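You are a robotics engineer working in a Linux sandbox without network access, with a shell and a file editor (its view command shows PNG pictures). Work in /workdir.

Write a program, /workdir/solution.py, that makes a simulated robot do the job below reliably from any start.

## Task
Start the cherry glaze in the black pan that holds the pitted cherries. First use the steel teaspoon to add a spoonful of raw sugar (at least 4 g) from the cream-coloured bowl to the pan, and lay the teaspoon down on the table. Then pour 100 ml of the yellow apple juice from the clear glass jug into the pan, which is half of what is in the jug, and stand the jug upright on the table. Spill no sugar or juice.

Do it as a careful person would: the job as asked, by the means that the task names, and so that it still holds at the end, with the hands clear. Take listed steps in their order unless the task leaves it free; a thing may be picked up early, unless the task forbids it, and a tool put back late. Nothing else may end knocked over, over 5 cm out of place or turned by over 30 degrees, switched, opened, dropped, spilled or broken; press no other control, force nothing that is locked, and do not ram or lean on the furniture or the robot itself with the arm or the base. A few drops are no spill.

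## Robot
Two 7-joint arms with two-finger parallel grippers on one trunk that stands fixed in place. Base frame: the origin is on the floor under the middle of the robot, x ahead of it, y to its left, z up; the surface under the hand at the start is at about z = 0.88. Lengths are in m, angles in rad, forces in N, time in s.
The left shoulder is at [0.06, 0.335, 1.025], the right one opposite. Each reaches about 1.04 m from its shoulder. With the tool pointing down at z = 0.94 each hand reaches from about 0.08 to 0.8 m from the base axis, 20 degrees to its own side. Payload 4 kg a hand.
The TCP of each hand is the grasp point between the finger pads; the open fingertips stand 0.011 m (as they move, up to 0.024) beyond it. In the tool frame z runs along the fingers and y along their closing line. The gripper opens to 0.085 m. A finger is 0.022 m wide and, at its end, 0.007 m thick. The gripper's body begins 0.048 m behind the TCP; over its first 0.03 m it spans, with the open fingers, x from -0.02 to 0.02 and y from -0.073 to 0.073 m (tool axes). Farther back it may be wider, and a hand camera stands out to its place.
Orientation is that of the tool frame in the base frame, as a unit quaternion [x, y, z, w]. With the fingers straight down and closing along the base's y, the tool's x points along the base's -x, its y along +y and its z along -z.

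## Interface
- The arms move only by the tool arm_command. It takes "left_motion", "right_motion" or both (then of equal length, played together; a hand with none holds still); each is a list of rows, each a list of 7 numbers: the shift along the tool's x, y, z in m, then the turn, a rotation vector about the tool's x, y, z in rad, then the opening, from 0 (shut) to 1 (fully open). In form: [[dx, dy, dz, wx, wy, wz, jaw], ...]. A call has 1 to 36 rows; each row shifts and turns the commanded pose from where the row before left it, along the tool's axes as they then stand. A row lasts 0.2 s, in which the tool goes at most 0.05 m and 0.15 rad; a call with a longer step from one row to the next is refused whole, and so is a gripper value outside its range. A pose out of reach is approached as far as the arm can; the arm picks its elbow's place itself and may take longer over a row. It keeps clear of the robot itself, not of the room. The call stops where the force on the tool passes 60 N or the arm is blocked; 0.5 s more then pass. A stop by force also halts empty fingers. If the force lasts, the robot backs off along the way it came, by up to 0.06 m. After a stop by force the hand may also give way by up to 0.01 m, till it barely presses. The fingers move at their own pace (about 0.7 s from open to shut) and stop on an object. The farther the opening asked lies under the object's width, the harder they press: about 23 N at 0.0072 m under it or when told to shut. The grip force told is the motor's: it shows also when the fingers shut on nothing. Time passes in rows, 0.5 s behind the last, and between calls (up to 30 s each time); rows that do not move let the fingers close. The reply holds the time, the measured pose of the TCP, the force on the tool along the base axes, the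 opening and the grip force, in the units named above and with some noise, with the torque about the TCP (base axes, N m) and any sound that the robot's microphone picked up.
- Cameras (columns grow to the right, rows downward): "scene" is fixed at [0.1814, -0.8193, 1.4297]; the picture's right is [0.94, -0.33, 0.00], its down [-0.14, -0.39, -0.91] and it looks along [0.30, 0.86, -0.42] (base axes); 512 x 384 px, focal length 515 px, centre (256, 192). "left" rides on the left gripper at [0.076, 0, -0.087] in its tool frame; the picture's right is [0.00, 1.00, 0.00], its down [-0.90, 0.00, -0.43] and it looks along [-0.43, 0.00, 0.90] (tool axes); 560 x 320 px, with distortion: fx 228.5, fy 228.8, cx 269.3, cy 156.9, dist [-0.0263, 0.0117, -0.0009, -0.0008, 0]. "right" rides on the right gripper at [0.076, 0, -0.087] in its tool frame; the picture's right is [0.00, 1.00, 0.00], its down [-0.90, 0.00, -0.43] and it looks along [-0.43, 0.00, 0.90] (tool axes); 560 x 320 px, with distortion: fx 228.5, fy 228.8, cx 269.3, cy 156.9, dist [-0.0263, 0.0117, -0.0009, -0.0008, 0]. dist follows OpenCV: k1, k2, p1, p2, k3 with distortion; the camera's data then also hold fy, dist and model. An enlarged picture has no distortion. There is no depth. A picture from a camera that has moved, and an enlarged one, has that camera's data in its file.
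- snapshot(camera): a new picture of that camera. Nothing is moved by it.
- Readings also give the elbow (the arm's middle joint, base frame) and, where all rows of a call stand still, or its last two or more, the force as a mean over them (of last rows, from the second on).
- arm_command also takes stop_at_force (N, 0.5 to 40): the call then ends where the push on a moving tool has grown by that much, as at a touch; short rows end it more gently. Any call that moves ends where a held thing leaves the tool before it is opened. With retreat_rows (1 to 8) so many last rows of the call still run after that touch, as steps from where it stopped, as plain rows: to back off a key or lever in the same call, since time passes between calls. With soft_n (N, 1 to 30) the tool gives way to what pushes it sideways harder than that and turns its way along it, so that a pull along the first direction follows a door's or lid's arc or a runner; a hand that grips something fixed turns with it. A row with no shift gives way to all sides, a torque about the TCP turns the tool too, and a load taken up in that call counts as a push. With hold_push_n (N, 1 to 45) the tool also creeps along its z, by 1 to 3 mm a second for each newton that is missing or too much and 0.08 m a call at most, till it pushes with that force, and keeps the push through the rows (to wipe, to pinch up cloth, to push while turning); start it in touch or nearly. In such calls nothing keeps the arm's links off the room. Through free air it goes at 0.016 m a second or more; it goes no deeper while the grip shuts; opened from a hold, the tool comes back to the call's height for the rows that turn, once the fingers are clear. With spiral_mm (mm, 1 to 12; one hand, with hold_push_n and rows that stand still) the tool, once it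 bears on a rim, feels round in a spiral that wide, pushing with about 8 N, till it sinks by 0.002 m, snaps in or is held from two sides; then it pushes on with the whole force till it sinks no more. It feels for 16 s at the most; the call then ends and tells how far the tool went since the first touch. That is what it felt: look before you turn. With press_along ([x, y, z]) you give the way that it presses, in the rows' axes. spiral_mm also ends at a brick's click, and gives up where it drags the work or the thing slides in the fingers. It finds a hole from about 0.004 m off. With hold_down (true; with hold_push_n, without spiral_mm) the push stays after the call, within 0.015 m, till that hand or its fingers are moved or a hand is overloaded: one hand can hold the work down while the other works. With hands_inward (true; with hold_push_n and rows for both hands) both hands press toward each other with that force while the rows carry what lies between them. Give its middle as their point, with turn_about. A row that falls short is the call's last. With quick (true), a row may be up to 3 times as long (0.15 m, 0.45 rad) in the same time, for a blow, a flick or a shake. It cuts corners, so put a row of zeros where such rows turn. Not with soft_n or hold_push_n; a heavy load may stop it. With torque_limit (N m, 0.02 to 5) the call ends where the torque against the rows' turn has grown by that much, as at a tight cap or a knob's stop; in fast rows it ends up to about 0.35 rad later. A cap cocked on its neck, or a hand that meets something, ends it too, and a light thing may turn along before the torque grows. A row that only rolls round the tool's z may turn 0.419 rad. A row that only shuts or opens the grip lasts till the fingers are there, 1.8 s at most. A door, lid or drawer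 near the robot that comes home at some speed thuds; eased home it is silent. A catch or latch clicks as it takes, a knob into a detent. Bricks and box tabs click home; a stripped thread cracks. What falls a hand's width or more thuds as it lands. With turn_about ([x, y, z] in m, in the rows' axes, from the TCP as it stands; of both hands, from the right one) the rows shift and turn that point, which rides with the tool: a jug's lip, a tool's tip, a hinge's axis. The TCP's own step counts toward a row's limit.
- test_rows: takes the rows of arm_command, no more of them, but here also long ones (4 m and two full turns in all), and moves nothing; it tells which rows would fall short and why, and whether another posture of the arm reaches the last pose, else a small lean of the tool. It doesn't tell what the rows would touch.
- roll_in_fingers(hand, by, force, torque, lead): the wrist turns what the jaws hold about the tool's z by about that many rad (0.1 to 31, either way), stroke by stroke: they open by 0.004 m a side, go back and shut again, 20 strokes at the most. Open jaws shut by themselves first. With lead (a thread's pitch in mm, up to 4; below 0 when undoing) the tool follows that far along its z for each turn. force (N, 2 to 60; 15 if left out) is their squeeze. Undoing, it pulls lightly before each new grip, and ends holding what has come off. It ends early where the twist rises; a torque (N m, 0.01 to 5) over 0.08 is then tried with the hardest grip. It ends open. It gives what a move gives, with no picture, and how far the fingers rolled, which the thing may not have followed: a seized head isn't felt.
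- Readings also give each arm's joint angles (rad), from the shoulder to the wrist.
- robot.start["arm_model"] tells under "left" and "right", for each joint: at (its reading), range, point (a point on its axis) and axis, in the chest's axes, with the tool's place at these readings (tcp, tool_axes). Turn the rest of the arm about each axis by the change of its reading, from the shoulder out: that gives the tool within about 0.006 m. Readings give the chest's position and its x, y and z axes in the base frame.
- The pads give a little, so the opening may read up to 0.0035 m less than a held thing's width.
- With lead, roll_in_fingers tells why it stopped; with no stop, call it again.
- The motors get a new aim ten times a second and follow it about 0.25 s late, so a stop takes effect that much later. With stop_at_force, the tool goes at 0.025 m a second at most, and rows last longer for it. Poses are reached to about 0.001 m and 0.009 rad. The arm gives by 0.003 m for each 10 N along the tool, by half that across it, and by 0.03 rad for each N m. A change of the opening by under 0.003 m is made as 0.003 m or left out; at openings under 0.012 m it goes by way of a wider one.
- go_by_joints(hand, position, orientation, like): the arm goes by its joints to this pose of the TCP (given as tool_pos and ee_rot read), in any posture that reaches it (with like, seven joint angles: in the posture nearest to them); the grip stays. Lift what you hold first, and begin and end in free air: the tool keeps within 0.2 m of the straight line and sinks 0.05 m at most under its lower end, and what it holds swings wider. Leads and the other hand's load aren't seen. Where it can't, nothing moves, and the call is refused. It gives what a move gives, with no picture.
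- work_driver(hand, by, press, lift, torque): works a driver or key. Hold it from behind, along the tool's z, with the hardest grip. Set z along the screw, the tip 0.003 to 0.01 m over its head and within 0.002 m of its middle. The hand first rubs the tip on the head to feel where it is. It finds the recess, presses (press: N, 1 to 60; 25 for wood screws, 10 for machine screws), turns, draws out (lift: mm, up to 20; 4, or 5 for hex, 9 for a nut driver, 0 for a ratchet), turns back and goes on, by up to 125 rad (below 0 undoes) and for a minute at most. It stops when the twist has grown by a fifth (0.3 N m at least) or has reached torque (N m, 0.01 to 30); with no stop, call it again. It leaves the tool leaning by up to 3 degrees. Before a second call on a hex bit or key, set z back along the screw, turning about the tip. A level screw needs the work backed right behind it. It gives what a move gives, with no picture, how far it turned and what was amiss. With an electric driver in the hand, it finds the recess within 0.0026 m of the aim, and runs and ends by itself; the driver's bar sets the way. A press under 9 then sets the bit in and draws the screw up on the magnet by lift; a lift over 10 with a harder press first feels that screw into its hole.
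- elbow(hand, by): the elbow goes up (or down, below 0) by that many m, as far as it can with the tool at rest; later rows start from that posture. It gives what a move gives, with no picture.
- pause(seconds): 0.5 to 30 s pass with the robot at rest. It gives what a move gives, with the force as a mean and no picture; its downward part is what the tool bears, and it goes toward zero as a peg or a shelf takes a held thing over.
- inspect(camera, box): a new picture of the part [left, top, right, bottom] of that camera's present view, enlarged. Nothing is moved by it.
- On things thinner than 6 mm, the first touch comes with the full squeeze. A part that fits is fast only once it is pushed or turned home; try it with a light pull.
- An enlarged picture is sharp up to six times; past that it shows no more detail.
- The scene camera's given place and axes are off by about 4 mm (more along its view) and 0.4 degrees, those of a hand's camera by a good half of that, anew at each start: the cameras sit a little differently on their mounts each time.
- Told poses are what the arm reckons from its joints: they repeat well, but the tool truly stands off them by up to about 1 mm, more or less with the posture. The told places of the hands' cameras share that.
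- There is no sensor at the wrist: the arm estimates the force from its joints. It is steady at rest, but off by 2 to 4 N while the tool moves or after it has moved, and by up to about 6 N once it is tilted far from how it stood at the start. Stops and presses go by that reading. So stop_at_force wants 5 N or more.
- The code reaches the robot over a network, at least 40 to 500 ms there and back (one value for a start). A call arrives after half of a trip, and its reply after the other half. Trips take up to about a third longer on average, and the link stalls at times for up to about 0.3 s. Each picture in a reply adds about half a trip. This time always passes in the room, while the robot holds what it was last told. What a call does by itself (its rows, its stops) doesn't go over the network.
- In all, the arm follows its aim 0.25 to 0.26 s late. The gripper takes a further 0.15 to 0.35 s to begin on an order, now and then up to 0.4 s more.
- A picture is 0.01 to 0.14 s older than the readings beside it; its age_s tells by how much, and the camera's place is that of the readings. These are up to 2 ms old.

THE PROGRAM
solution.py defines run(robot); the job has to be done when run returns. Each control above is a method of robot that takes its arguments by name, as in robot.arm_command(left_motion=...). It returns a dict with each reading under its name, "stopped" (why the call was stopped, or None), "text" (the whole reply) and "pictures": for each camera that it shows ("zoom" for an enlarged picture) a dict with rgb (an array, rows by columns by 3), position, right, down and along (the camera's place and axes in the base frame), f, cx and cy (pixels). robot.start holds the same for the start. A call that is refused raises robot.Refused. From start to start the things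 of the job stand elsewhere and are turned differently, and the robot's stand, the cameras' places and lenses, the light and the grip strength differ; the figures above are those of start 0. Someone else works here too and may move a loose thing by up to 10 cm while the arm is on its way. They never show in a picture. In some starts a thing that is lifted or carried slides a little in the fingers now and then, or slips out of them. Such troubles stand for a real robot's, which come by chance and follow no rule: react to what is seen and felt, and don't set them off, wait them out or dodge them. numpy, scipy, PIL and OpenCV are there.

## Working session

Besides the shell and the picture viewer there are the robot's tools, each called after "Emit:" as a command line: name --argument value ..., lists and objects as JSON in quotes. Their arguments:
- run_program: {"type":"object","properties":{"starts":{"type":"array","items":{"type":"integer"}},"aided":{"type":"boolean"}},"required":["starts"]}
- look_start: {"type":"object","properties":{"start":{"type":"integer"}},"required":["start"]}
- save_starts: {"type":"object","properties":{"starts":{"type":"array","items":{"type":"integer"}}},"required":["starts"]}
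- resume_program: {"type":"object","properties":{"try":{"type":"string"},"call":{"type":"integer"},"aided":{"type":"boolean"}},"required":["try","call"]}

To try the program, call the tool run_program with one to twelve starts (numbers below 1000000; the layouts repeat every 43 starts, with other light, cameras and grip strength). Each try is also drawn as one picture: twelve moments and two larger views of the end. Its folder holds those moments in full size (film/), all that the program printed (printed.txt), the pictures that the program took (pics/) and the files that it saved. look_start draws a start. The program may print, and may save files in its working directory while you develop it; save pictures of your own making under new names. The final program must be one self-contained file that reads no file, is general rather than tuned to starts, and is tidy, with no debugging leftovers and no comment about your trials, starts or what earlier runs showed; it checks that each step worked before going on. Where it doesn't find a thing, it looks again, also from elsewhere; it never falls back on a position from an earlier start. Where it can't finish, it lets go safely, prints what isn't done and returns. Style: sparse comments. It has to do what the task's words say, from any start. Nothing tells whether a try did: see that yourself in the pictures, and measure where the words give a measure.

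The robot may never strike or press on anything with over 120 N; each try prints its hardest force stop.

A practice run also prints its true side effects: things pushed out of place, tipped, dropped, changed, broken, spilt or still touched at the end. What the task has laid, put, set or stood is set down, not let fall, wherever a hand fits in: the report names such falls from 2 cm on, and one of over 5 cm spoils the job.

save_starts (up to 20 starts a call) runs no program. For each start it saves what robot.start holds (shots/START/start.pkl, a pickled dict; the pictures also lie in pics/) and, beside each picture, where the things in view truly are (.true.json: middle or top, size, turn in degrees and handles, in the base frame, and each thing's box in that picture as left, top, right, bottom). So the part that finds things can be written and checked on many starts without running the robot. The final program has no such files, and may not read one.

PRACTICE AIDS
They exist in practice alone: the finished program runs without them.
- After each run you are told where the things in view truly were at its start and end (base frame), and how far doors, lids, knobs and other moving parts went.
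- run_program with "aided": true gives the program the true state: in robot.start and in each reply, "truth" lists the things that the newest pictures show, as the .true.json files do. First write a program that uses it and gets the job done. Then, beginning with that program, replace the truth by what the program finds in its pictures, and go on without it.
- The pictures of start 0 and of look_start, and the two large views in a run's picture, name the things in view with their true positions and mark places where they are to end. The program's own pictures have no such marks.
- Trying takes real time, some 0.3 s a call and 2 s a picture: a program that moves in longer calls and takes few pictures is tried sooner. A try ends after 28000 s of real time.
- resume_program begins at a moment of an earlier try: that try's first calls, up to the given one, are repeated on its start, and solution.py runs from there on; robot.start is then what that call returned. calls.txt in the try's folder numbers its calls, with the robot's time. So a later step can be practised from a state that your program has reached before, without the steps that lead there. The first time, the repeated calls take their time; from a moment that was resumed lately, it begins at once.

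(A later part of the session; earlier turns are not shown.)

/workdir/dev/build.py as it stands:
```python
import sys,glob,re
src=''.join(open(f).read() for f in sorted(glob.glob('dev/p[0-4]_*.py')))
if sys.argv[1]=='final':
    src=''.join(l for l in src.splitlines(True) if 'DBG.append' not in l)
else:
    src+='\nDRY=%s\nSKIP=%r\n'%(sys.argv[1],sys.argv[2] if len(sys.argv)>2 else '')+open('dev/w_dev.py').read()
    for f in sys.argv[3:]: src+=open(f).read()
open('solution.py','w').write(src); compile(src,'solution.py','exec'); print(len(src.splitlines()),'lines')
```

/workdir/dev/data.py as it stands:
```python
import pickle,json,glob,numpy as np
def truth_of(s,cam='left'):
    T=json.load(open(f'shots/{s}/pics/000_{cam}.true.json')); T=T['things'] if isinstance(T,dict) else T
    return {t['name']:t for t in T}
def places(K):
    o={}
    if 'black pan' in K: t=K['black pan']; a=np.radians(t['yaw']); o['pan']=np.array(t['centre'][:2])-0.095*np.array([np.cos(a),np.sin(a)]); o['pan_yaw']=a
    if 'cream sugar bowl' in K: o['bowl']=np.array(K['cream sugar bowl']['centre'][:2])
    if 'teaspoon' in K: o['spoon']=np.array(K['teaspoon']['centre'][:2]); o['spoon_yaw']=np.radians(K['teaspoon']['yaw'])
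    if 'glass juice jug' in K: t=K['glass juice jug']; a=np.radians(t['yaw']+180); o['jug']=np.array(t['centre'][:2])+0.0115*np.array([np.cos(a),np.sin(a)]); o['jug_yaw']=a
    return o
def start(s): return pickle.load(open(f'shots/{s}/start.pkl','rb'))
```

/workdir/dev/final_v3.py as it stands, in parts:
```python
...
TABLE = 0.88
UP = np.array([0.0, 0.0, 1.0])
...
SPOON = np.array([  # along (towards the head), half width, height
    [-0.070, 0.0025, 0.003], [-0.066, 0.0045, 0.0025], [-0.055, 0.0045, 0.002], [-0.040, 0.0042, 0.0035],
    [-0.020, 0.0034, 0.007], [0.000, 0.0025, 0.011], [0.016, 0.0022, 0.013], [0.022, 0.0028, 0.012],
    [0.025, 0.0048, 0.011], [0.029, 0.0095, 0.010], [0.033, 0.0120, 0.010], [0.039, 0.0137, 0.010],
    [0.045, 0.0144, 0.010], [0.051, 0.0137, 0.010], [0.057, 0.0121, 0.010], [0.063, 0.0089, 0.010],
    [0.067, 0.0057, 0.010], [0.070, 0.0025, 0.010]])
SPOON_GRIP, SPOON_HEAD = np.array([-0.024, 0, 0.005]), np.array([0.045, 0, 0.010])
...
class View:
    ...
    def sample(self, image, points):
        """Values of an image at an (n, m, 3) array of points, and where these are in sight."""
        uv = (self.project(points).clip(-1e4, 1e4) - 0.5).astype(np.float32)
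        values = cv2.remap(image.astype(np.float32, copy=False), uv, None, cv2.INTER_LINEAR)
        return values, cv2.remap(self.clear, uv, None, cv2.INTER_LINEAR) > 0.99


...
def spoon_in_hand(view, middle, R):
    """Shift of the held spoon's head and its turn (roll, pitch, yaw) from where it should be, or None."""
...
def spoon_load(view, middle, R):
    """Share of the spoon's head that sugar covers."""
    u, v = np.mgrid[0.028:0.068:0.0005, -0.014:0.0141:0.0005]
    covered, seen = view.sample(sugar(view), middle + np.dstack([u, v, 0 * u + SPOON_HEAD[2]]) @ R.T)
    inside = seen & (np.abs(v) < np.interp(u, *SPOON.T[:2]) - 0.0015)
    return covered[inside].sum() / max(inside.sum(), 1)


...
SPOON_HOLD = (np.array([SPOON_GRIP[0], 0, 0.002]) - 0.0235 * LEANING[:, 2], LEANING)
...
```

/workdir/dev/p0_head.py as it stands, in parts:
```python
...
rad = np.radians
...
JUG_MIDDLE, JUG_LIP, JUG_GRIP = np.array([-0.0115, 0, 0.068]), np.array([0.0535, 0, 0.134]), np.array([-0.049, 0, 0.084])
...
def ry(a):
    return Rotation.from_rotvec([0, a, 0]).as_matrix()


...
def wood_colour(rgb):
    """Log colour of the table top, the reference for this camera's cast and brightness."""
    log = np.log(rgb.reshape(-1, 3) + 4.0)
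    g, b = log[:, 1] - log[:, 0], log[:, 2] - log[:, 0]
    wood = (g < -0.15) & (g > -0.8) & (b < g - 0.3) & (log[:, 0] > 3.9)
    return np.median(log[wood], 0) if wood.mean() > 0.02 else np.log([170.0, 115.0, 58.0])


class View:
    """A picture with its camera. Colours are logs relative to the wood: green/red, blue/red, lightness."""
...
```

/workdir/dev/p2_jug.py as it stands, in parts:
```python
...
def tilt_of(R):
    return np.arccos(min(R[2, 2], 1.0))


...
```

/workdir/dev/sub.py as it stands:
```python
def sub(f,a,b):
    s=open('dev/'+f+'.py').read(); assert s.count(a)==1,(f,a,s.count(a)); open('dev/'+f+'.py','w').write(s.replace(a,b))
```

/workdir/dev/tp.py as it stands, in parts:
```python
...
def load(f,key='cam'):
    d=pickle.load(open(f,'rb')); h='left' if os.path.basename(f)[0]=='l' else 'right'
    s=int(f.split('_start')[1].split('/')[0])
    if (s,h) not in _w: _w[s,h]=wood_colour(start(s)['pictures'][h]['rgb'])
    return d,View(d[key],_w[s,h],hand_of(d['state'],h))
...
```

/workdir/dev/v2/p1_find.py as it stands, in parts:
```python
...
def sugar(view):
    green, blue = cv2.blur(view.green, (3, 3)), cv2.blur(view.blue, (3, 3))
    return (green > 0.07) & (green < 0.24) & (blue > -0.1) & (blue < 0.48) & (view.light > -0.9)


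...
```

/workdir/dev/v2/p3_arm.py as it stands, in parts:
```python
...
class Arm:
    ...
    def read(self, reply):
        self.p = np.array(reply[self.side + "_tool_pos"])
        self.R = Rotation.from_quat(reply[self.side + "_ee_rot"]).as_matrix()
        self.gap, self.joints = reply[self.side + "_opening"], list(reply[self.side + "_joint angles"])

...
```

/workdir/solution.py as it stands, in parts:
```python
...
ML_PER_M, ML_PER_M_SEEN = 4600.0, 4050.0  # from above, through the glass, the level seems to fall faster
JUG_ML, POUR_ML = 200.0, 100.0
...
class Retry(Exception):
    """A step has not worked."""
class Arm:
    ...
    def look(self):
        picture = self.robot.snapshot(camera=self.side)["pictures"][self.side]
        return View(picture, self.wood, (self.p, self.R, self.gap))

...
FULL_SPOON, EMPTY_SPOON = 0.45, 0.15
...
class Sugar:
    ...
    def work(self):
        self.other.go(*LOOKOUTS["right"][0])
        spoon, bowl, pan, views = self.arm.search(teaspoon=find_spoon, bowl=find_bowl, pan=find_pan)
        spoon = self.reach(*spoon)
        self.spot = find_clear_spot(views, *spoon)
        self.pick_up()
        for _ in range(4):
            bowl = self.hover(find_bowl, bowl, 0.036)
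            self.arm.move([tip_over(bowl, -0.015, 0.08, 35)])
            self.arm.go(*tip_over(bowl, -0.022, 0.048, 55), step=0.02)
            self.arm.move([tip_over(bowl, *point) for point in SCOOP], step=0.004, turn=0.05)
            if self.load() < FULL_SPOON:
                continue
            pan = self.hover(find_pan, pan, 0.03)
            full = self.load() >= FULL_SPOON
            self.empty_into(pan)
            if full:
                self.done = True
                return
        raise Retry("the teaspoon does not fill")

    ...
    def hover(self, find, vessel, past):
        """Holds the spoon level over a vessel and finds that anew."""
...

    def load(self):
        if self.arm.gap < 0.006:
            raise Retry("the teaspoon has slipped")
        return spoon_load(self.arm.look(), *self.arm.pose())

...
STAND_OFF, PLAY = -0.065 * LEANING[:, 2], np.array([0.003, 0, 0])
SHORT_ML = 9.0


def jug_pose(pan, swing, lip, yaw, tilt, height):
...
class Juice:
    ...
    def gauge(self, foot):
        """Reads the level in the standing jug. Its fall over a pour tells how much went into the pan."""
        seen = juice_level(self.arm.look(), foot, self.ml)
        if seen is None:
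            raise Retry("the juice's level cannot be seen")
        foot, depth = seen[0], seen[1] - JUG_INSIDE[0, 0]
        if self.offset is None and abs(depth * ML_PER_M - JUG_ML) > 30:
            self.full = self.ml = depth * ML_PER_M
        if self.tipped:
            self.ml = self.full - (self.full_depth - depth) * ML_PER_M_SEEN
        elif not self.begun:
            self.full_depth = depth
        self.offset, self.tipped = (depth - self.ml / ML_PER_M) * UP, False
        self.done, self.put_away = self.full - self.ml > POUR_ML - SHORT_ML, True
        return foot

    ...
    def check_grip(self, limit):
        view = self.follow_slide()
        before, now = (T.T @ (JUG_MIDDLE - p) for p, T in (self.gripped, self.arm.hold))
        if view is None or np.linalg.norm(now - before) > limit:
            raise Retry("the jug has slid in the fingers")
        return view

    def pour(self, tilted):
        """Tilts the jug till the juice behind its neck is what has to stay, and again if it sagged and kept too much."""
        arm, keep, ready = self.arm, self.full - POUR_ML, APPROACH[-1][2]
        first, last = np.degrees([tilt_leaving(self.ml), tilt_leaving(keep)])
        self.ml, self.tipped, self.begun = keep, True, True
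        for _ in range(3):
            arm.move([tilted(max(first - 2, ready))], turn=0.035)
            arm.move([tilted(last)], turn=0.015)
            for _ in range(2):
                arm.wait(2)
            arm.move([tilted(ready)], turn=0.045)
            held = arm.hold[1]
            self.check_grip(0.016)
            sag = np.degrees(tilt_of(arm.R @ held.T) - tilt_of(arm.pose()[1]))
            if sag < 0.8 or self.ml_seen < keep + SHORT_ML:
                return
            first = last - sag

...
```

```bash
cd /workdir; python3 v/t24.py $(cd runs; ls -d 038_*); ls runs/038_start144/film runs/038_start151/film; ls runs/038_start144/pics/*.png | wc -l; ls runs/038_start151/pics/*.png | xargs -n1 basename | tr '\n' ' '
```

```text
038_start140 gauge ['100'] wet 29 s 48.3 [ 1. -2.] tilt 48.2 | 48.5 [ 2. -6.] tilt 47.9 POURED 94
038_start141 gauge ['98'] wet 62 s 48.3 [1. 3.] tilt 47.9 | 48.1 [ 6. 16.] tilt 39.5 POURED 54 | 57.0 [9. 5.] tilt 46.2 POURED 80 | 58.8 None | 40.8 [9. 4.] tilt 29.6 POURED 92
038_start142 gauge ['103'] wet 30 s 47.7 [-1.  3.] tilt 48.0 | 47.7 [-0.  1.] tilt 47.3 POURED 101
038_start143 gauge ['109'] wet 28 s 43.9 [-0. -2.] tilt 48.0 | 44.1 [ 0. -6.] tilt 48.0 POURED 105
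038_start144 gauge [] wet 346 s 42.3 [0. 1.] tilt 47.0 | 41.9 [ 0. -2.] tilt 47.6 POURED 47 | 48.3 [4. 7.] tilt 48.2 POURED 47 | 48.1 [4. 7.] tilt 48.0 POURED 56 | 46.6 [ 3. -1.] tilt 48.6 POURED 56 | 46.2 [3. 0.] tilt 48.4 POURED 65 | 48.6 [4. 7.] tilt 47.6 POURED 65 | 48.5 [4. 7.] tilt 48.1 POURED 66 | 47.9 [3. 7.] tilt 47.4 POURED 66 | 48.0 [4. 6.] tilt 47.8 POURED 64
038_start145 gauge ['101'] wet 34 s 48.0 [ 0. -0.] tilt 48.3 | 47.9 [ 1. -3.] tilt 47.6 POURED 94
038_start146 gauge ['101'] wet 28 s 48.6 [2. 3.] tilt 48.1 | 48.4 [ 2. -2.] tilt 47.6 POURED 98
038_start147 gauge ['105'] wet 31 s 45.9 [ 2. -3.] tilt 48.0 | 45.5 [ 3. -5.] tilt 47.1 POURED 100
038_start148 gauge ['102'] wet 47 s 47.8 [2. 2.] tilt 47.9 | 47.8 [5. 1.] tilt 45.6 POURED 78 | 50.8 [8. 2.] tilt 44.5 POURED 100
038_start149 gauge ['110'] wet 26 s 42.2 [ -3. -11.] tilt 48.5 | 42.0 [  1. -17.] tilt 45.5 POURED 106
038_start150 gauge ['105'] wet 33 s 47.9 [ 1. -2.] tilt 48.2 | 47.9 [ 2. -5.] tilt 47.9 POURED 98
038_start151 gauge ['100'] wet 30 s 47.7 [0. 3.] tilt 47.9 | 47.6 [ 1. -1.] tilt 47.5 POURED 97
runs/038_start144/film:
00_0s.png
01_28s.png
02_61s.png
03_80s.png
04_106s.png
05_133s.png
06_167s.png
07_208s.png
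08_260s.png
09_305s.png
10_378s.png
11_465s.png

runs/038_start151/film:
00_0s.png
01_20s.png
02_46s.png
03_76s.png
04_101s.png
05_125s.png
06_165s.png
07_199s.png
08_236s.png
09_283s.png
10_335s.png
11_388s.png
114
000_left.png 000_right.png 000_scene.png 005_left.png 009_left.png 012_left.png 022_left.png 027_left.png 033_left.png 037_left.png 038_left.png 045_left.png 049_left.png 055_left.png 058_left.png 059_left.png 066_left.png 068_left.png 075_left.png 077_left.png 078_left.png 084_left.png 087_left.png 089_left.png 096_left.png 098_left.png 099_left.png 105_left.png 115_left.png 118_left.png 120_left.png 123_left.png 132_left.png 136_left.png 142_left.png 144_left.png 145_left.png 151_left.png 158_left.png 162_right.png 164_right.png 165_zoom.png 169_right.png 170_left.png 174_right.png 178_right.png 183_right.png 184_left.png 188_right.png 191_right.png 194_right.png 204_right.png 209_right.png 214_right.png 
```

View /workdir/runs/038_start144/film.png

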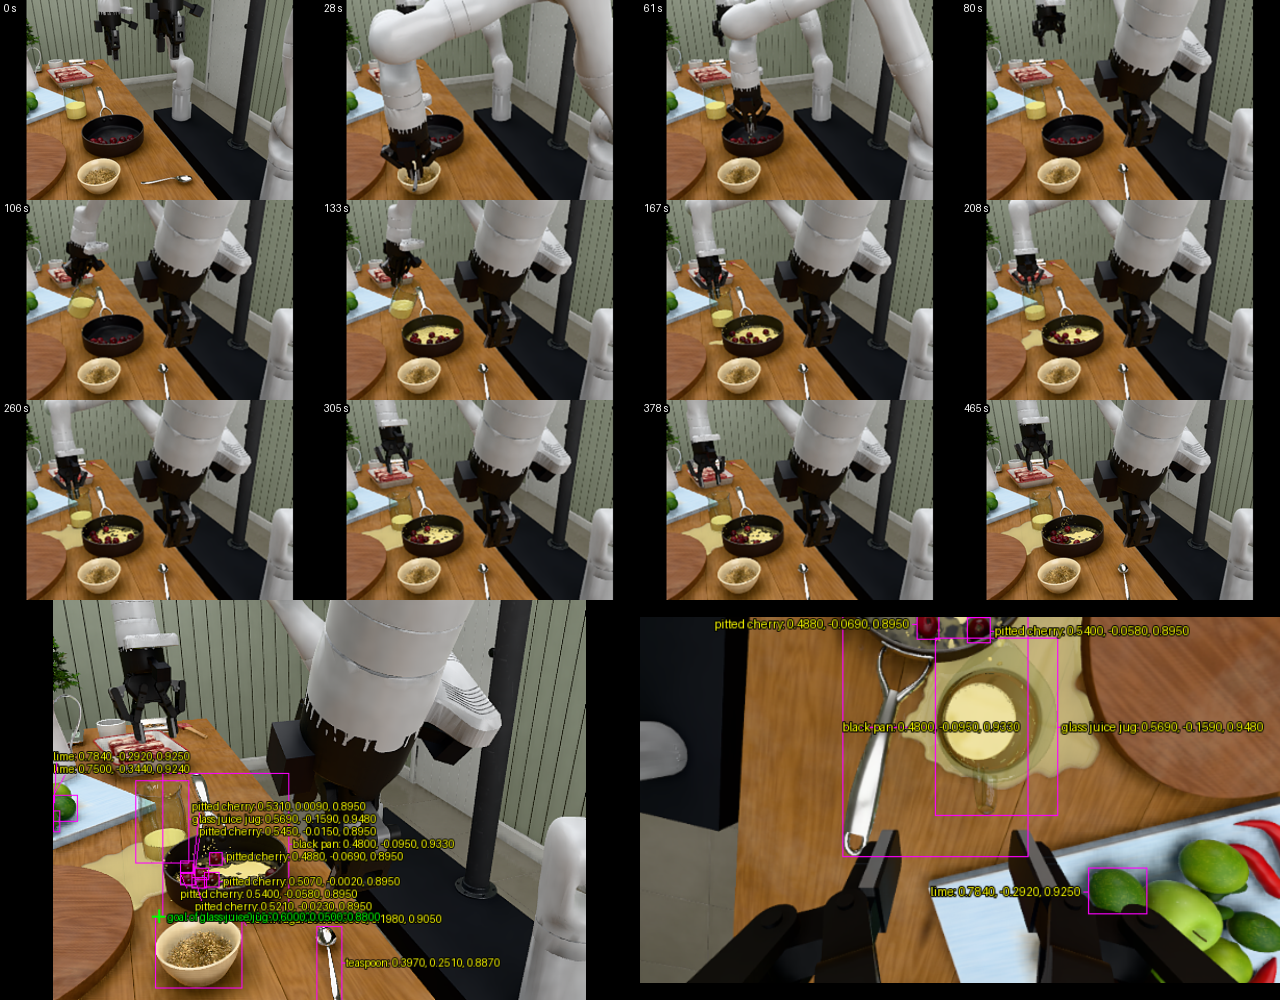

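View /workdir/runs/038_start151/film.png

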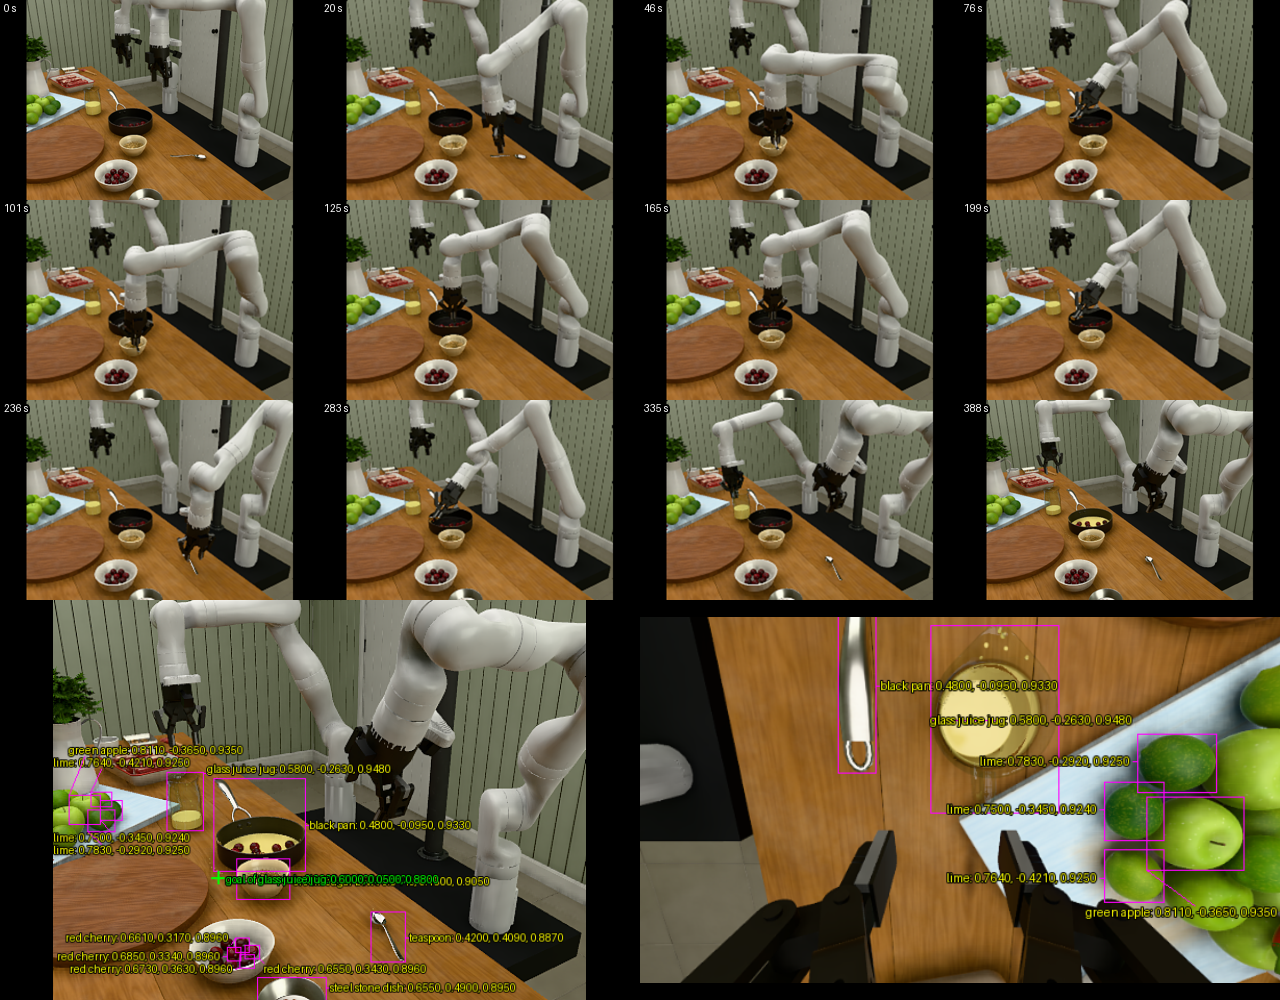

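```bash
cd /workdir; python3 v/t15.py 038_start144; python3 v/t30.py 038_start144; cat > v/t32.py <<'E'
import json,re
exec(open('dev/tp.py').read())
def pic(f):
    c={k:(np.array(v) if isinstance(v,list) else v) for k,v in json.load(open(f[:-4]+'.json')).items()}; c['rgb']=cv2.imread(f)[:,:,::-1].copy(); return c
LEANING=ry(rad(-10))@np.diag([1.,-1,-1]); HOLD=(JUG_GRIP-0.024*LEANING[:,2],LEANING)
A=np.array([[0,1,0],[-0.903,0,-0.43],[-0.43,0,0.903]])
r='runs/'+sys.argv[1]; T0={int(l.split()[0]):l.split()[1] for l in open(r+'/calls.txt') if l[0].isdigit()}
for f in sorted(glob.glob(r+'/pics/*_right.png'))[1:int(sys.argv[2])]:
    c=pic(f); T=np.array([c['right'],c['down'],c['along']]).T@A; p=c['position']-T@[0.076,0,-0.087]
    R=T@HOLD[1].T; o=p-R@HOLD[0]; print(os.path.basename(f),(o*1000).round(),'tilt %.1f yaw %.0f'%(np.degrees(tilt_of(R)),np.degrees(np.arctan2(-R[0,1],R[1,1]))))
E
python3 v/t32.py 038_start144 32; sed -n 45,135p runs/038_start144/calls.txt | awk '{printf "%s:%s:%s  ",$1,$2,substr($4,1,5)}'
```

```text
038_start144 pours at ['123.4', '189.8', '284.0', '348.5', '414.2'] levels [56.2, 56.5, 43.9, 44.1, 43.9, 41.3, 42.3, 42.3, 41.5, 41.3, 38.6, 39.6, 38.6, 54.5, 38.3, 39.2, 40.0, 39.0, 40.3, 39.4]
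038_start144 gauge [] pre 214(1.00) | pre 216(1.00) | 104(0.79) | 154(1.00) | 154(1.00) | 146(1.00) | 148(1.00) | 146(1.00) | 137(1.00) | 138(1.00) | 136(1.00) | 136(1.00) | 137(1.00) | 136(1.00) | 138(0.99)
054_right.png [ 458. -303. 1048.] tilt 5.0 yaw 120
057_right.png [ 588. -256.  945.] tilt 0.0 yaw 90
062_right.png [ 583. -252.  880.] tilt 0.0 yaw 90
068_right.png [ 582. -247.  881.] tilt 0.0 yaw 90
072_right.png [ 584. -249.  897.] tilt 0.0 yaw 90
076_right.png [ 565. -147.  896.] tilt 0.0 yaw 105
082_right.png [ 572. -139.  954.] tilt 29.9 yaw 126
085_right.png [546. -92. 976.] tilt 41.1 yaw 145
090_right.png [540. -80. 976.] tilt 42.3 yaw 150
101_right.png [539. -78. 976.] tilt 41.9 yaw 150
106_right.png [ 566. -132.  952.] tilt 24.4 yaw 125
113_right.png [ 584. -241.  890.] tilt 5.6 yaw 90
117_right.png [ 459. -303. 1048.] tilt 4.8 yaw 120
120_right.png [ 587. -255.  943.] tilt 0.0 yaw 90
124_right.png [ 588. -250.  880.] tilt 0.0 yaw 92
130_right.png [ 586. -243.  880.] tilt 0.0 yaw 92
133_right.png [ 588. -246.  895.] tilt 0.0 yaw 92
137_right.png [ 565. -148.  895.] tilt 0.0 yaw 105
142_right.png [ 571. -138.  953.] tilt 30.2 yaw 125
147_right.png [557. -97. 977.] tilt 46.5 yaw 145
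150_right.png [549. -83. 978.] tilt 48.3 yaw 150
160_right.png [549. -85. 977.] tilt 48.1 yaw 150
165_right.png [ 574. -141.  947.] tilt 30.1 yaw 125
172_right.png [ 585. -245.  880.] tilt 0.0 yaw 92
176_right.png [ 459. -302. 1048.] tilt 4.9 yaw 120
178_right.png [ 589. -250.  944.] tilt 0.0 yaw 90
183_right.png [ 590. -244.  880.] tilt 0.0 yaw 92
188_right.png [ 588. -238.  880.] tilt 0.0 yaw 92
191_right.png [ 588. -243.  895.] tilt 0.0 yaw 92
196_right.png [ 567. -146.  898.] tilt 0.0 yaw 105
198_right.png [ 566. -146.  898.] tilt 0.0 yaw 105
45:84.0:arm_c  46:84.1:snaps  47:84.2:inspe  48:85.1:arm_c  49:88.3:arm_c  50:88.4:snaps  51:88.6:snaps  52:90.6:arm_c  53:92.0:arm_c  54:93.6:arm_c  55:93.7:snaps  56:95.1:arm_c  57:95.9:arm_c  58:97.1:pause  59:97.2:snaps  60:99.9:arm_c  61:101.0:pause  62:101.1:snaps  63:101.4:snaps  64:104.9:arm_c  65:105.9:arm_c  66:106.9:pause  67:107.0:snaps  68:109.5:arm_c  69:110.5:pause  70:110.6:snaps  71:112.0:arm_c  72:112.8:arm_c  73:114.0:pause  74:114.0:snaps  75:116.6:arm_c  76:119.0:arm_c  77:120.8:arm_c  78:123.4:pause  79:126.0:pause  80:128.4:arm_c  81:129.4:arm_c  82:130.5:pause  83:130.6:snaps  84:131.6:arm_c  85:133.2:arm_c  86:134.3:pause  87:134.4:snaps  88:136.8:arm_c  89:138.5:arm_c  90:140.2:arm_c  91:141.5:arm_c  92:143.3:arm_c  93:143.4:snaps  94:145.1:arm_c  95:145.9:arm_c  96:147.7:arm_c  97:147.8:snaps  98:150.0:arm_c  99:150.2:snaps  100:150.4:inspe  101:151.3:arm_c  102:154.5:arm_c  103:154.5:snaps  104:154.7:snaps  105:157.0:arm_c  106:158.4:arm_c  107:160.2:arm_c  108:160.5:snaps  109:161.9:arm_c  110:163.0:pause  111:163.2:snaps  112:165.8:arm_c  113:166.9:pause  114:167.0:snaps  115:167.4:snaps  116:171.7:arm_c  117:172.7:arm_c  118:173.8:pause  119:173.9:snaps  120:176.4:arm_c  121:177.2:arm_c  122:178.3:pause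  123:178.4:snaps  124:179.7:arm_c  125:180.8:pause  126:180.8:snaps  127:183.9:arm_c  128:184.8:arm_c  129:187.2:arm_c  130:189.8:pause  131:192.4:pause  132:194.8:arm_c  133:195.9:arm_c  134:197.0:pause  135:197.1:snaps  
```

```bash
cd /workdir; cat > v/t33.py <<'E'
import json,re
exec(open('dev/tp.py').read())
def pic(f):
    c={k:(np.array(v) if isinstance(v,list) else v) for k,v in json.load(open(f[:-4]+'.json')).items()}; c['rgb']=cv2.imread(f)[:,:,::-1].copy(); return c
r='runs/'+sys.argv[1]; wood=wood_colour(pic(r+'/pics/000_left.png')['rgb']); tiles=[]
for n in sys.argv[2:]:
    c=pic(r+'/pics/%s_left.png'%n); v=View(c,wood); a=c['rgb'][0:150,200:340,::-1].copy(); m=a.copy(); m[sugar(v)[0:150,200:340]]=(0,255,0)
    t=np.vstack([a,m]); cv2.putText(t,n,(2,14),0,0.5,(0,255,255),1); tiles.append(t)
while len(tiles)%8: tiles.append(tiles[0]*0)
cv2.imwrite('v/b.png',cv2.resize(np.vstack([np.hstack(tiles[i:i+8]) for i in range(0,len(tiles),8)]),None,fx=1.4,fy=1.4,interpolation=cv2.INTER_CUBIC)); print(np.exp(wood))
E
python3 v/t33.py 038_start151 022 027 033 037 038 045 049 055 058 059 066 075 078 099 142 145
```

```text
[151. 103.  48.]
```

View /workdir/v/b.png

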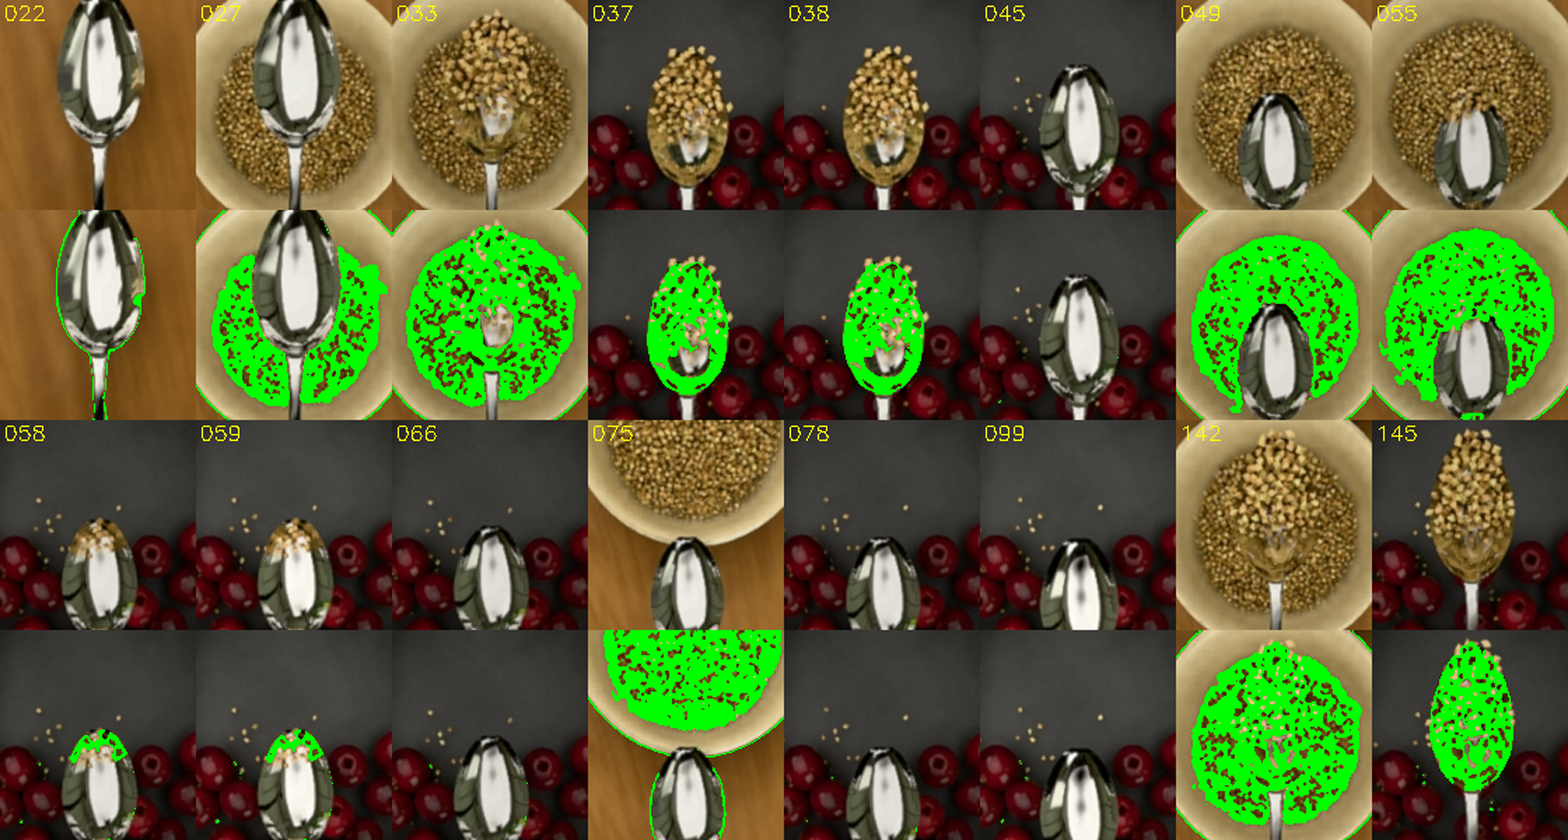

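```bash
cd /workdir; cat > v/t34.py <<'E'
import json,re
exec(open('dev/final_v3.py').read()); import glob,os,sys
np.set_printoptions(precision=1,suppress=True,linewidth=170)
def pic(f):
    c={k:(np.array(v) if isinstance(v,list) else v) for k,v in json.load(open(f[:-4]+'.json')).items()}; c['rgb']=cv2.imread(f)[:,:,::-1].copy(); return c
A=np.array([[0,1,0],[-0.903,0,-0.43],[-0.43,0,0.903]])
def bare(view, middle, R, lo):
    u, v = np.mgrid[0.028:0.068:0.0005, -0.014:0.0141:0.0005]
    covered, seen = view.sample(cv2.blur(view.blue,(3,3))>lo, middle + np.dstack([u, v, 0 * u + SPOON_HEAD[2]]) @ R.T)
    inside = seen & (np.abs(v) < np.interp(u, *SPOON.T[:2]) - 0.0015)
    return covered[inside].sum() / max(inside.sum(), 1)
for r in sys.argv[1:]:
    r='runs/'+r; wood=wood_colour(pic(r+'/pics/000_left.png')['rgb']); out=[]; hold=None
    for f in sorted(glob.glob(r+'/pics/*_left.png'))[1:]:
        c=pic(f); T=np.array([c['right'],c['down'],c['along']]).T@A; p=c['position']-T@[0.076,0,-0.087]
        R=T@SPOON_HOLD[1].T; o=p-R@SPOON_HOLD[0]; yaw=np.degrees(np.arctan2(R[1,0],R[0,0])); h=o[2]-TABLE
        if abs(yaw+105)>2 or R[2,2]<0.99: continue
        v=View(c,wood,(p,T,0.008))
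        if 0.006<h<0.018:
            s=spoon_in_hand(v,o,R); hold=None if s is None else R.T@(s[0]*[1,1,0]); dz=0.012-h; n=0
            out.append('GRIP '+('None' if s is None else str((R.T@s[0]*1000).round())))
        elif hold is not None and 0.06<h<0.09:
            m=o+R@hold+dz*UP; n+=1
            if o[1]>0.17 and (n==1 or '151' in r):
                s=spoon_in_hand(v,m,R)
                out.append('%s %s L%.2f B%.2f %.2f'%(os.path.basename(f)[:3],'None' if s is None else '%s%s'%((R.T@s[0]*1000).round(),np.degrees(s[1]).round()),spoon_load(v,m,R),bare(v,m,R,0.7),bare(v,m,R,0.85)))
            else: out.append('L%.2f'%spoon_load(v,m,R))
    print(r[5:],' | '.join(out))
E
time python3 v/t34.py $(cd runs; ls -d 033_* 034_* 036_* 037_* 038_*)
```

```text
033_start104 GRIP [1. 2. 2.] | 027 [-4.  0.  1.][-1. -0.  0.] L0.01 B0.79 0.45 | L0.77 | L0.71 | L0.69 | L0.02
033_start105 GRIP [ 1.  1. -2.] | 024 [-0. -0. -1.][-0.  1.  0.] L0.00 B0.91 0.81 | L0.71 | L0.71 | L0.71 | L0.02
033_start106 GRIP [ 2. -0. -0.] | 024 [-0. -0. -0.][-7. -1. -1.] L0.00 B0.94 0.58 | L0.79 | L0.79 | L0.80 | L0.03
033_start107 GRIP [ 1. -0. -5.] | 023 [-0.  0. -4.][-2.  3.  1.] L0.00 B0.93 0.67 | L0.76 | L0.81 | L0.80 | L0.03
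033_start108 GRIP [3. 3. 1.] | 026 [-1. -0.  3.][-1. -2.  0.] L0.00 B0.92 0.76 | L0.72 | L0.68 | L0.67 | L0.02
033_start109 GRIP [ 1. -2.  4.] | 025 [-0. -0.  6.][-6. -5. -0.] L0.00 B0.96 0.83 | L0.67 | L0.67 | L0.68 | L0.02
033_start110 GRIP [3. 2. 1.] | GRIP [2. 1. 1.] | 059 [-0. -1. -1.][-1.  1. -1.] L0.00 B0.95 0.78 | L0.68 | L0.72 | L0.70 | L0.03
033_start111 GRIP [ 2.  1. -3.] | 025 [-0. -0.  1.][ 1. -0. -1.] L0.00 B0.91 0.67 | L0.72 | L0.72 | L0.72 | L0.05
033_start112 GRIP [ 3. -1. -3.] | 025 [-0. -0. -2.][-6.  1. -2.] L0.00 B0.92 0.62 | L0.76 | L0.79 | L0.79 | L0.05
033_start113 GRIP [3. 3. 1.] | 044 [-0. -0.  4.][-1. -3.  0.] L0.00 B0.97 0.85 | L0.73 | L0.72 | L0.73 | L0.02
033_start114 GRIP [ 3.  2. -1.] | 026 [-0. -0.  1.][-6. -1.  0.] L0.00 B0.90 0.62 | L0.66 | L0.66 | L0.66 | L0.02
033_start115 GRIP [ 2.  2. -6.] | 024 [-0. -0. -4.][-1.  3.  0.] L0.00 B0.90 0.70 | L0.78 | L0.78 | L0.78 | L0.10
034_start116 GRIP [-1. -3. -2.] | 023 [-0.  0.  0.][-4.  0. -1.] L0.00 B0.88 0.67 | L0.69 | L0.71 | L0.71 | L0.04
034_start117 GRIP None | GRIP [ 0. -1. -1.] | 062 [-0. -0.  2.][-8. -2.  0.] L0.00 B0.86 0.61 | L0.67 | L0.65 | L0.66 | L0.04
034_start118 GRIP [-2.  1.  4.] | 026 [-4. -0.  0.][-2. -0. -0.] L0.01 B0.78 0.44 | L0.80 | L0.60 | L0.59 | L0.02
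034_start119 GRIP [3. 1. 1.] | 032 [-0.  0.  3.][-4. -1.  0.] L0.00 B0.86 0.62 | L0.52 | L0.61 | L0.57 | L0.02
034_start120 GRIP [-0.  2.  2.] | 026 [-0. -0.  3.][-1. -2. -1.] L0.00 B0.97 0.82 | L0.78 | L0.80 | L0.79 | L0.02
034_start121 GRIP [-0. -2.  1.] | 042 [-1.  0.  1.][-1. -0.  0.] L0.00 B0.89 0.65 | L0.71 | L0.68 | L0.68 | L0.02
034_start122 GRIP [-0. -1. -0.] | 026 [-1. -0.  1.][ 1. -1. -2.] L0.00 B0.90 0.70 | L0.65 | L0.65 | L0.68 | L0.02
034_start123 GRIP [ 0. -1.  2.] | 024 [-0.  0.  4.][-1. -3.  1.] L0.00 B0.91 0.56 | L0.79 | L0.80 | L0.81 | L0.03
034_start124 GRIP [ 2. -1.  1.] | 028 [-0. -0.  3.][-5. -1. -0.] L0.00 B0.93 0.78 | L0.72 | L0.71 | L0.71 | L0.01
034_start125 GRIP [ 2. -1. -1.] | 024 [-0. -0.  1.][-0. -1. -0.] L0.00 B0.91 0.58 | L0.75 | L0.76 | L0.76 | L0.02
034_start126 GRIP [1. 0. 2.] | 024 [-1.  0.  3.][-2. -2. -0.] L0.00 B0.89 0.56 | L0.81 | L0.81 | L0.81 | L0.04
034_start127 GRIP None | GRIP [1. 0. 2.] | 076 [-0. -0.  4.][-1. -1. -0.] L0.00 B0.93 0.71 | L0.77 | L0.76 | L0.78 | L0.03
036_start114 GRIP [ 2.  2. -4.] | 026 [-1. -1. -4.][ 1.  4. -0.] L0.00 B0.87 0.55 | L0.66 | L0.61 | L0.61 | L0.03
036_start115 GRIP [ 2.  1. -4.] | 023 [-0. -0. -0.][-12.   0.  -0.] L0.00 B0.90 0.73 | L0.71 | L0.70 | L0.70 | L0.14
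036_start116 GRIP [ 0. -2. -0.] | 022 [-1.  0.  3.][-2. -1. -0.] L0.00 B0.88 0.69 | L0.74 | L0.71 | L0.76 | L0.05
036_start119 GRIP [3. 2. 2.] | 040 [-0. -0.  2.][-3. -1.  1.] L0.00 B0.85 0.58 | L0.55 | L0.61 | L0.52 | L0.04
036_start124 GRIP [ 1. -1. -0.] | 026 [-0. -0.  2.][-2. -1. -0.] L0.00 B0.89 0.77 | L0.73 | L0.70 | L0.69 | L0.06
036_start92 GRIP [ 2. -0. -2.] | 031 [-1. -0. -2.][ 2.  1. -0.] L0.00 B0.88 0.70 | L0.69 | L0.69 | L0.68 | L0.02
037_start128 GRIP [2. 1. 2.] | 024 [-0. -0.  5.][-6. -4. -1.] L0.00 B0.89 0.78 | L0.71 | L0.74 | L0.74 | L0.02
037_start129 GRIP [ 2. -1. -1.] | 026 [-0.  0.  0.][2. 0. 1.] L0.00 B0.97 0.67 | L0.86 | L0.86 | L0.86 | L0.02
037_start130 GRIP [ 1. -2. -3.] | 023 [-1. -0.  1.][-8. -1.  0.] L0.00 B0.95 0.84 | L0.70 | L0.72 | L0.71 | L0.06
037_start131 GRIP [ 2.  0. -1.] | 023 [-0. -0.  2.][-9. -1. -1.] L0.00 B0.86 0.64 | L0.65 | L0.65 | L0.65 | L0.04
037_start132 GRIP [-0. -0.  0.] | 024 [-0. -0.  0.][-4. -1. -1.] L0.00 B0.96 0.73 | L0.80 | L0.80 | L0.79 | L0.05
037_start133 GRIP [ 1. -2. -0.] | 024 [-0. -0.  2.][-7. -1. -1.] L0.00 B0.88 0.58 | L0.70 | L0.73 | L0.72 | L0.08
037_start134 GRIP [1. 0. 1.] | 026 [-0. -0.  5.][-3. -4.  0.] L0.00 B0.89 0.78 | L0.68 | L0.71 | L0.68 | L0.01
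037_start135 GRIP [ 1.  0. -0.] | 061 [-0.  0.  2.][-2. -1. -0.] L0.00 B0.96 0.84 | L0.89 | L0.87 | L0.86 | L0.01
037_start136 GRIP [ 2. -0. -2.] | 041 [-1. -0. -2.][-2.  0.  0.] L0.00 B0.90 0.59 | L0.80 | L0.78 | L0.79 | L0.04
037_start137 GRIP [ 3.  1. -5.] | 026 [-0. -0. -3.][-3.  3. -0.] L0.00 B0.96 0.67 | L0.81 | L0.82 | L0.82 | L0.02
037_start138 GRIP [-0.  1. -1.] | 028 [-0. -0.  1.][-1. -1. -1.] L0.00 B0.92 0.57 | L0.68 | L0.71 | L0.64 | L0.02
037_start139 GRIP [ 1. -1.  2.] | 025 [-0.  0.  5.][-3. -4. -0.] L0.00 B0.92 0.61 | L0.74 | L0.72 | L0.71 | L0.03
038_start140 GRIP [0. 1. 1.] | 025 [-1.  0.  3.][-4. -2.  0.] L0.00 B0.88 0.72 | L0.62 | L0.62 | L0.60 | L0.03
038_start141 GRIP [ 1. -2.  0.] | GRIP [-0. -0. -0.] | 063 [-1. -0.  1.][ 0. -1.  0.] L0.00 B0.93 0.82 | L0.67 | L0.65 | L0.65 | L0.02
038_start142 GRIP [ 1. -1. -1.] | GRIP [ 1. -1. -2.] | 052 [-0.  0. -1.][-2.  1.  0.] L0.00 B0.95 0.72 | L0.79 | L0.81 | L0.81 | L0.03
038_start143 GRIP [ 1. -0. -1.] | 039 [-0.  0.  2.][-3. -2.  1.] L0.00 B0.95 0.81 | L0.74 | L0.58 | L0.57 | L0.01
038_start144 GRIP [ 2. -1. -1.] | 022 [-0.  0.  2.][-8. -2.  0.] L0.00 B0.94 0.79 | L0.74 | L0.70 | L0.70 | L0.04
038_start145 GRIP [ 2. -1.  4.] | 026 [-0. -0.  7.][-2. -6.  0.] L0.00 B0.90 0.78 | L0.63 | L0.64 | L0.65 | L0.00
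038_start146 GRIP [ 1. -2.  0.] | 024 [-0.  0.  4.][-7. -3. -1.] L0.00 B0.94 0.73 | L0.81 | L0.81 | L0.80 | L0.06
038_start147 GRIP [-0.  1. -4.] | 027 [-2.  0. -4.][ 1.  3. -0.] L0.00 B0.83 0.63 | L0.58 | L0.56 | L0.58 | L0.01
038_start148 GRIP [-0. -1.  0.] | 024 [-0. -0.  4.][-2. -3. -0.] L0.00 B0.91 0.80 | L0.77 | L0.77 | L0.77 | L0.02
038_start149 GRIP [ 1. -1.  2.] | 024 [-0. -0.  3.][-3. -0. -0.] L0.00 B0.95 0.55 | L0.83 | L0.82 | L0.81 | L0.00
038_start150 GRIP [0. 1. 1.] | 026 [-0. -0.  2.][-5. -1. -1.] L0.00 B0.98 0.91 | L0.78 | L0.79 | L0.79 | L0.02
038_start151 GRIP [ 3. -1.  2.] | 027 [-1.  0.  6.][-2. -4. -0.] L0.00 B0.94 0.76 | 033 [ 2. -1. -9.][-9.  7. -1.] L0.60 B0.10 0.05 | L0.43 | L0.43 | L0.00 | 049 None L0.56 B0.19 0.16 | 055 [-3.  1. -1.][1. 0. 0.] L0.68 B0.12 0.10 | L0.08 | L0.09 | L0.00 | 068 None L0.67 B0.09 0.08 | 075 None L0.61 B0.09 0.03 | L0.00 | L0.00 | L0.00 | 087 None L0.62 B0.06 0.02 | 089 None L0.71 B0.02 0.02 | 096 None L0.76 B0.03 0.02 | L0.00 | L0.00 | L0.00 | GRIP [ 0. -2.  2.] | 136 [-0.  0.  4.][-5. -3. -1.] L0.00 B0.93 0.75 | 142 [-3. -0. -6.][-6.  5. -0.] L0.72 B0.00 0.00 | L0.72 | L0.72 | L0.00
real	0m30.255s
user	0m26.521s
sys	0m3.084s
```

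```bash
cd /workdir; python3 v/t15.py $(cd runs; ls -d 033_* 034_* 037_* 038_*) | sed 's/pours at.*levels//' | cut -c1-70 | paste - - | column -t -s$'\t'; python3 - <<'E'
import cv2,numpy as np
a=[cv2.imread('/workdir/runs/038_start144/pics/%s_right.png'%n)[20:220,170:370] for n in ('062','090','101','113')]
import glob
b=sorted(glob.glob('/workdir/runs/038_start146/pics/*_right.png'))
b=[cv2.imread(b[i])[20:220,170:370] for i in (3,-4,-3,-1)]
cv2.imwrite('/workdir/v/c.png',cv2.resize(np.vstack([np.hstack(a),np.hstack(b)]),None,fx=1.7,fy=1.7,interpolation=cv2.INTER_CUBIC))
E
```

```text
bash: column: command not found
```

View /workdir/v/c.png

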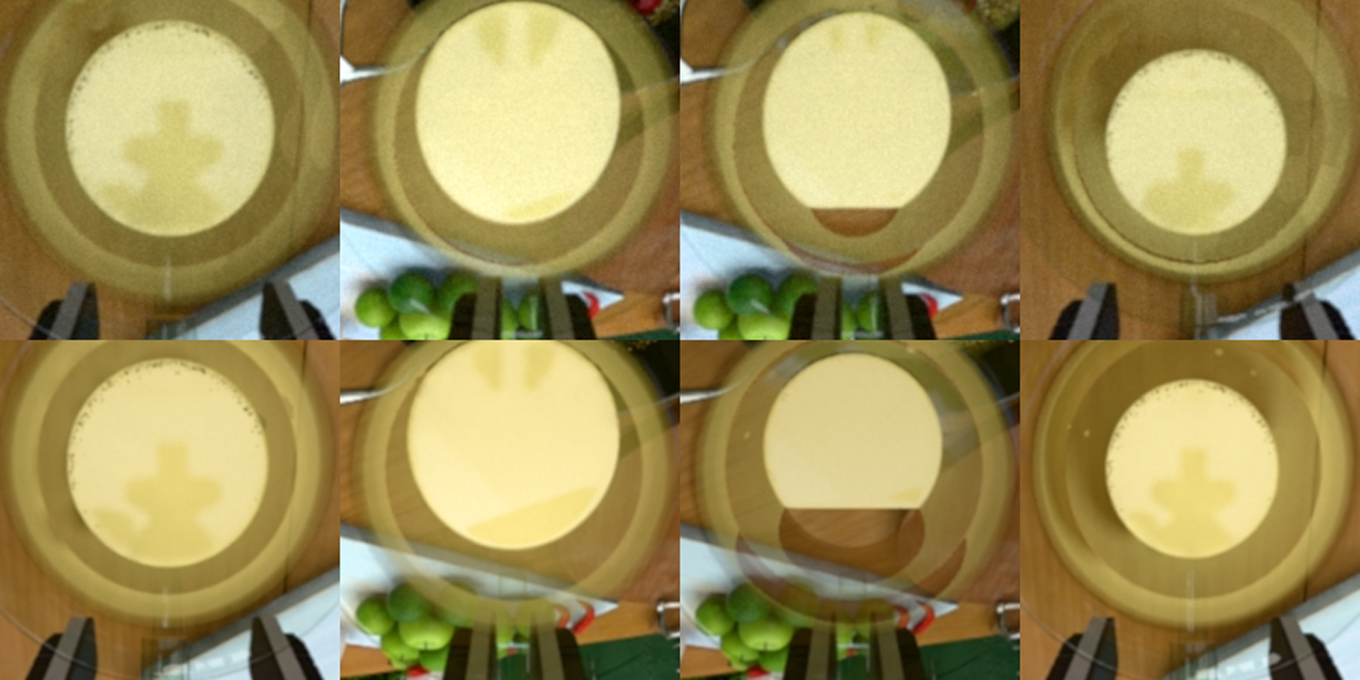

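```bash
cd /workdir; mkdir -p dev/v3; cp dev/p[0-4]_*.py dev/v3/; python3 v/t15.py $(cd runs; ls -d 033_* 034_* 037_* 038_*) | sed 's/.*levels \[//' | cut -d, -f1 | sort -n | tr '\n' ' '; echo
python3 - <<'E'
exec(open('dev/sub.py').read())
sub('p4_job','''        for _ in range(4):
            bowl = self.hover(find_bowl, bowl, 0.036)
''','''        for _ in range(3):
            bowl = self.hover(find_bowl, bowl, 0.036)
            self.check_grip()
''')
sub('p4_job','''            if self.load() < FULL_SPOON:
                continue
''','')
sub('p4_job','''    def load(self):
''','''    def check_grip(self):
        """A spoon that droops in the fingers would drag the bowl along."""
        view, pose = self.arm.look(), self.arm.pose()
        seen = spoon_in_hand(view, *pose)
        if seen is None or np.linalg.norm(seen[0][:2]) > 0.007 or abs(seen[1][1]) > rad(10) or spoon_load(view, *pose) > EMPTY_SPOON:
            raise Retry("the teaspoon has slid in the fingers")

    def load(self):
''')
sub('p4_job','abs(depth * ML_PER_M - JUG_ML) > 30:','abs(depth * ML_PER_M - JUG_ML) > LEVEL_DOUBT_ML:')
sub('p4_job','SHORT_ML = 9.0\n','SHORT_ML = 9.0\nLEVEL_DOUBT_ML = 60.0  # one picture tells the fill only roughly, but a change of level well\n')
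E
python3 dev/build.py final; cp solution.py dev/final_v4.py; diff dev/final_v3.py solution.py
```

```text
43.9 44.4 45.6 46.0 46.1 46.1 46.2 46.6 46.6 47.6 47.8 48.0 48.2 48.6 48.7 49.1 49.3 49.4 49.4 49.5 49.7 49.7 50.0 50.2 50.2 50.2 50.2 50.3 50.3 50.4 50.6 50.9 51.2 51.5 51.8 52.0 52.1 52.2 52.3 52.3 52.4 52.7 53.1 53.1 53.5 53.8 54.3 56.2 
922 lines
575c575
<         for _ in range(4):
---
>         for _ in range(3):
576a577
>             self.check_grip()
580,581d580
<             if self.load() < FULL_SPOON:
<                 continue
664a664,670
>     def check_grip(self):
>         """A spoon that droops in the fingers would drag the bowl along."""
>         view, pose = self.arm.look(), self.arm.pose()
>         seen = spoon_in_hand(view, *pose)
>         if seen is None or np.linalg.norm(seen[0][:2]) > 0.007 or abs(seen[1][1]) > rad(10) or spoon_load(view, *pose) > EMPTY_SPOON:
>             raise Retry("the teaspoon has slid in the fingers")
> 
705a712
> LEVEL_DOUBT_ML = 60.0  # one picture tells the fill only roughly, but a change of level well
818c825
<         if self.offset is None and abs(depth * ML_PER_M - JUG_ML) > 30:
---
>         if self.offset is None and abs(depth * ML_PER_M - JUG_ML) > LEVEL_DOUBT_ML:
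```

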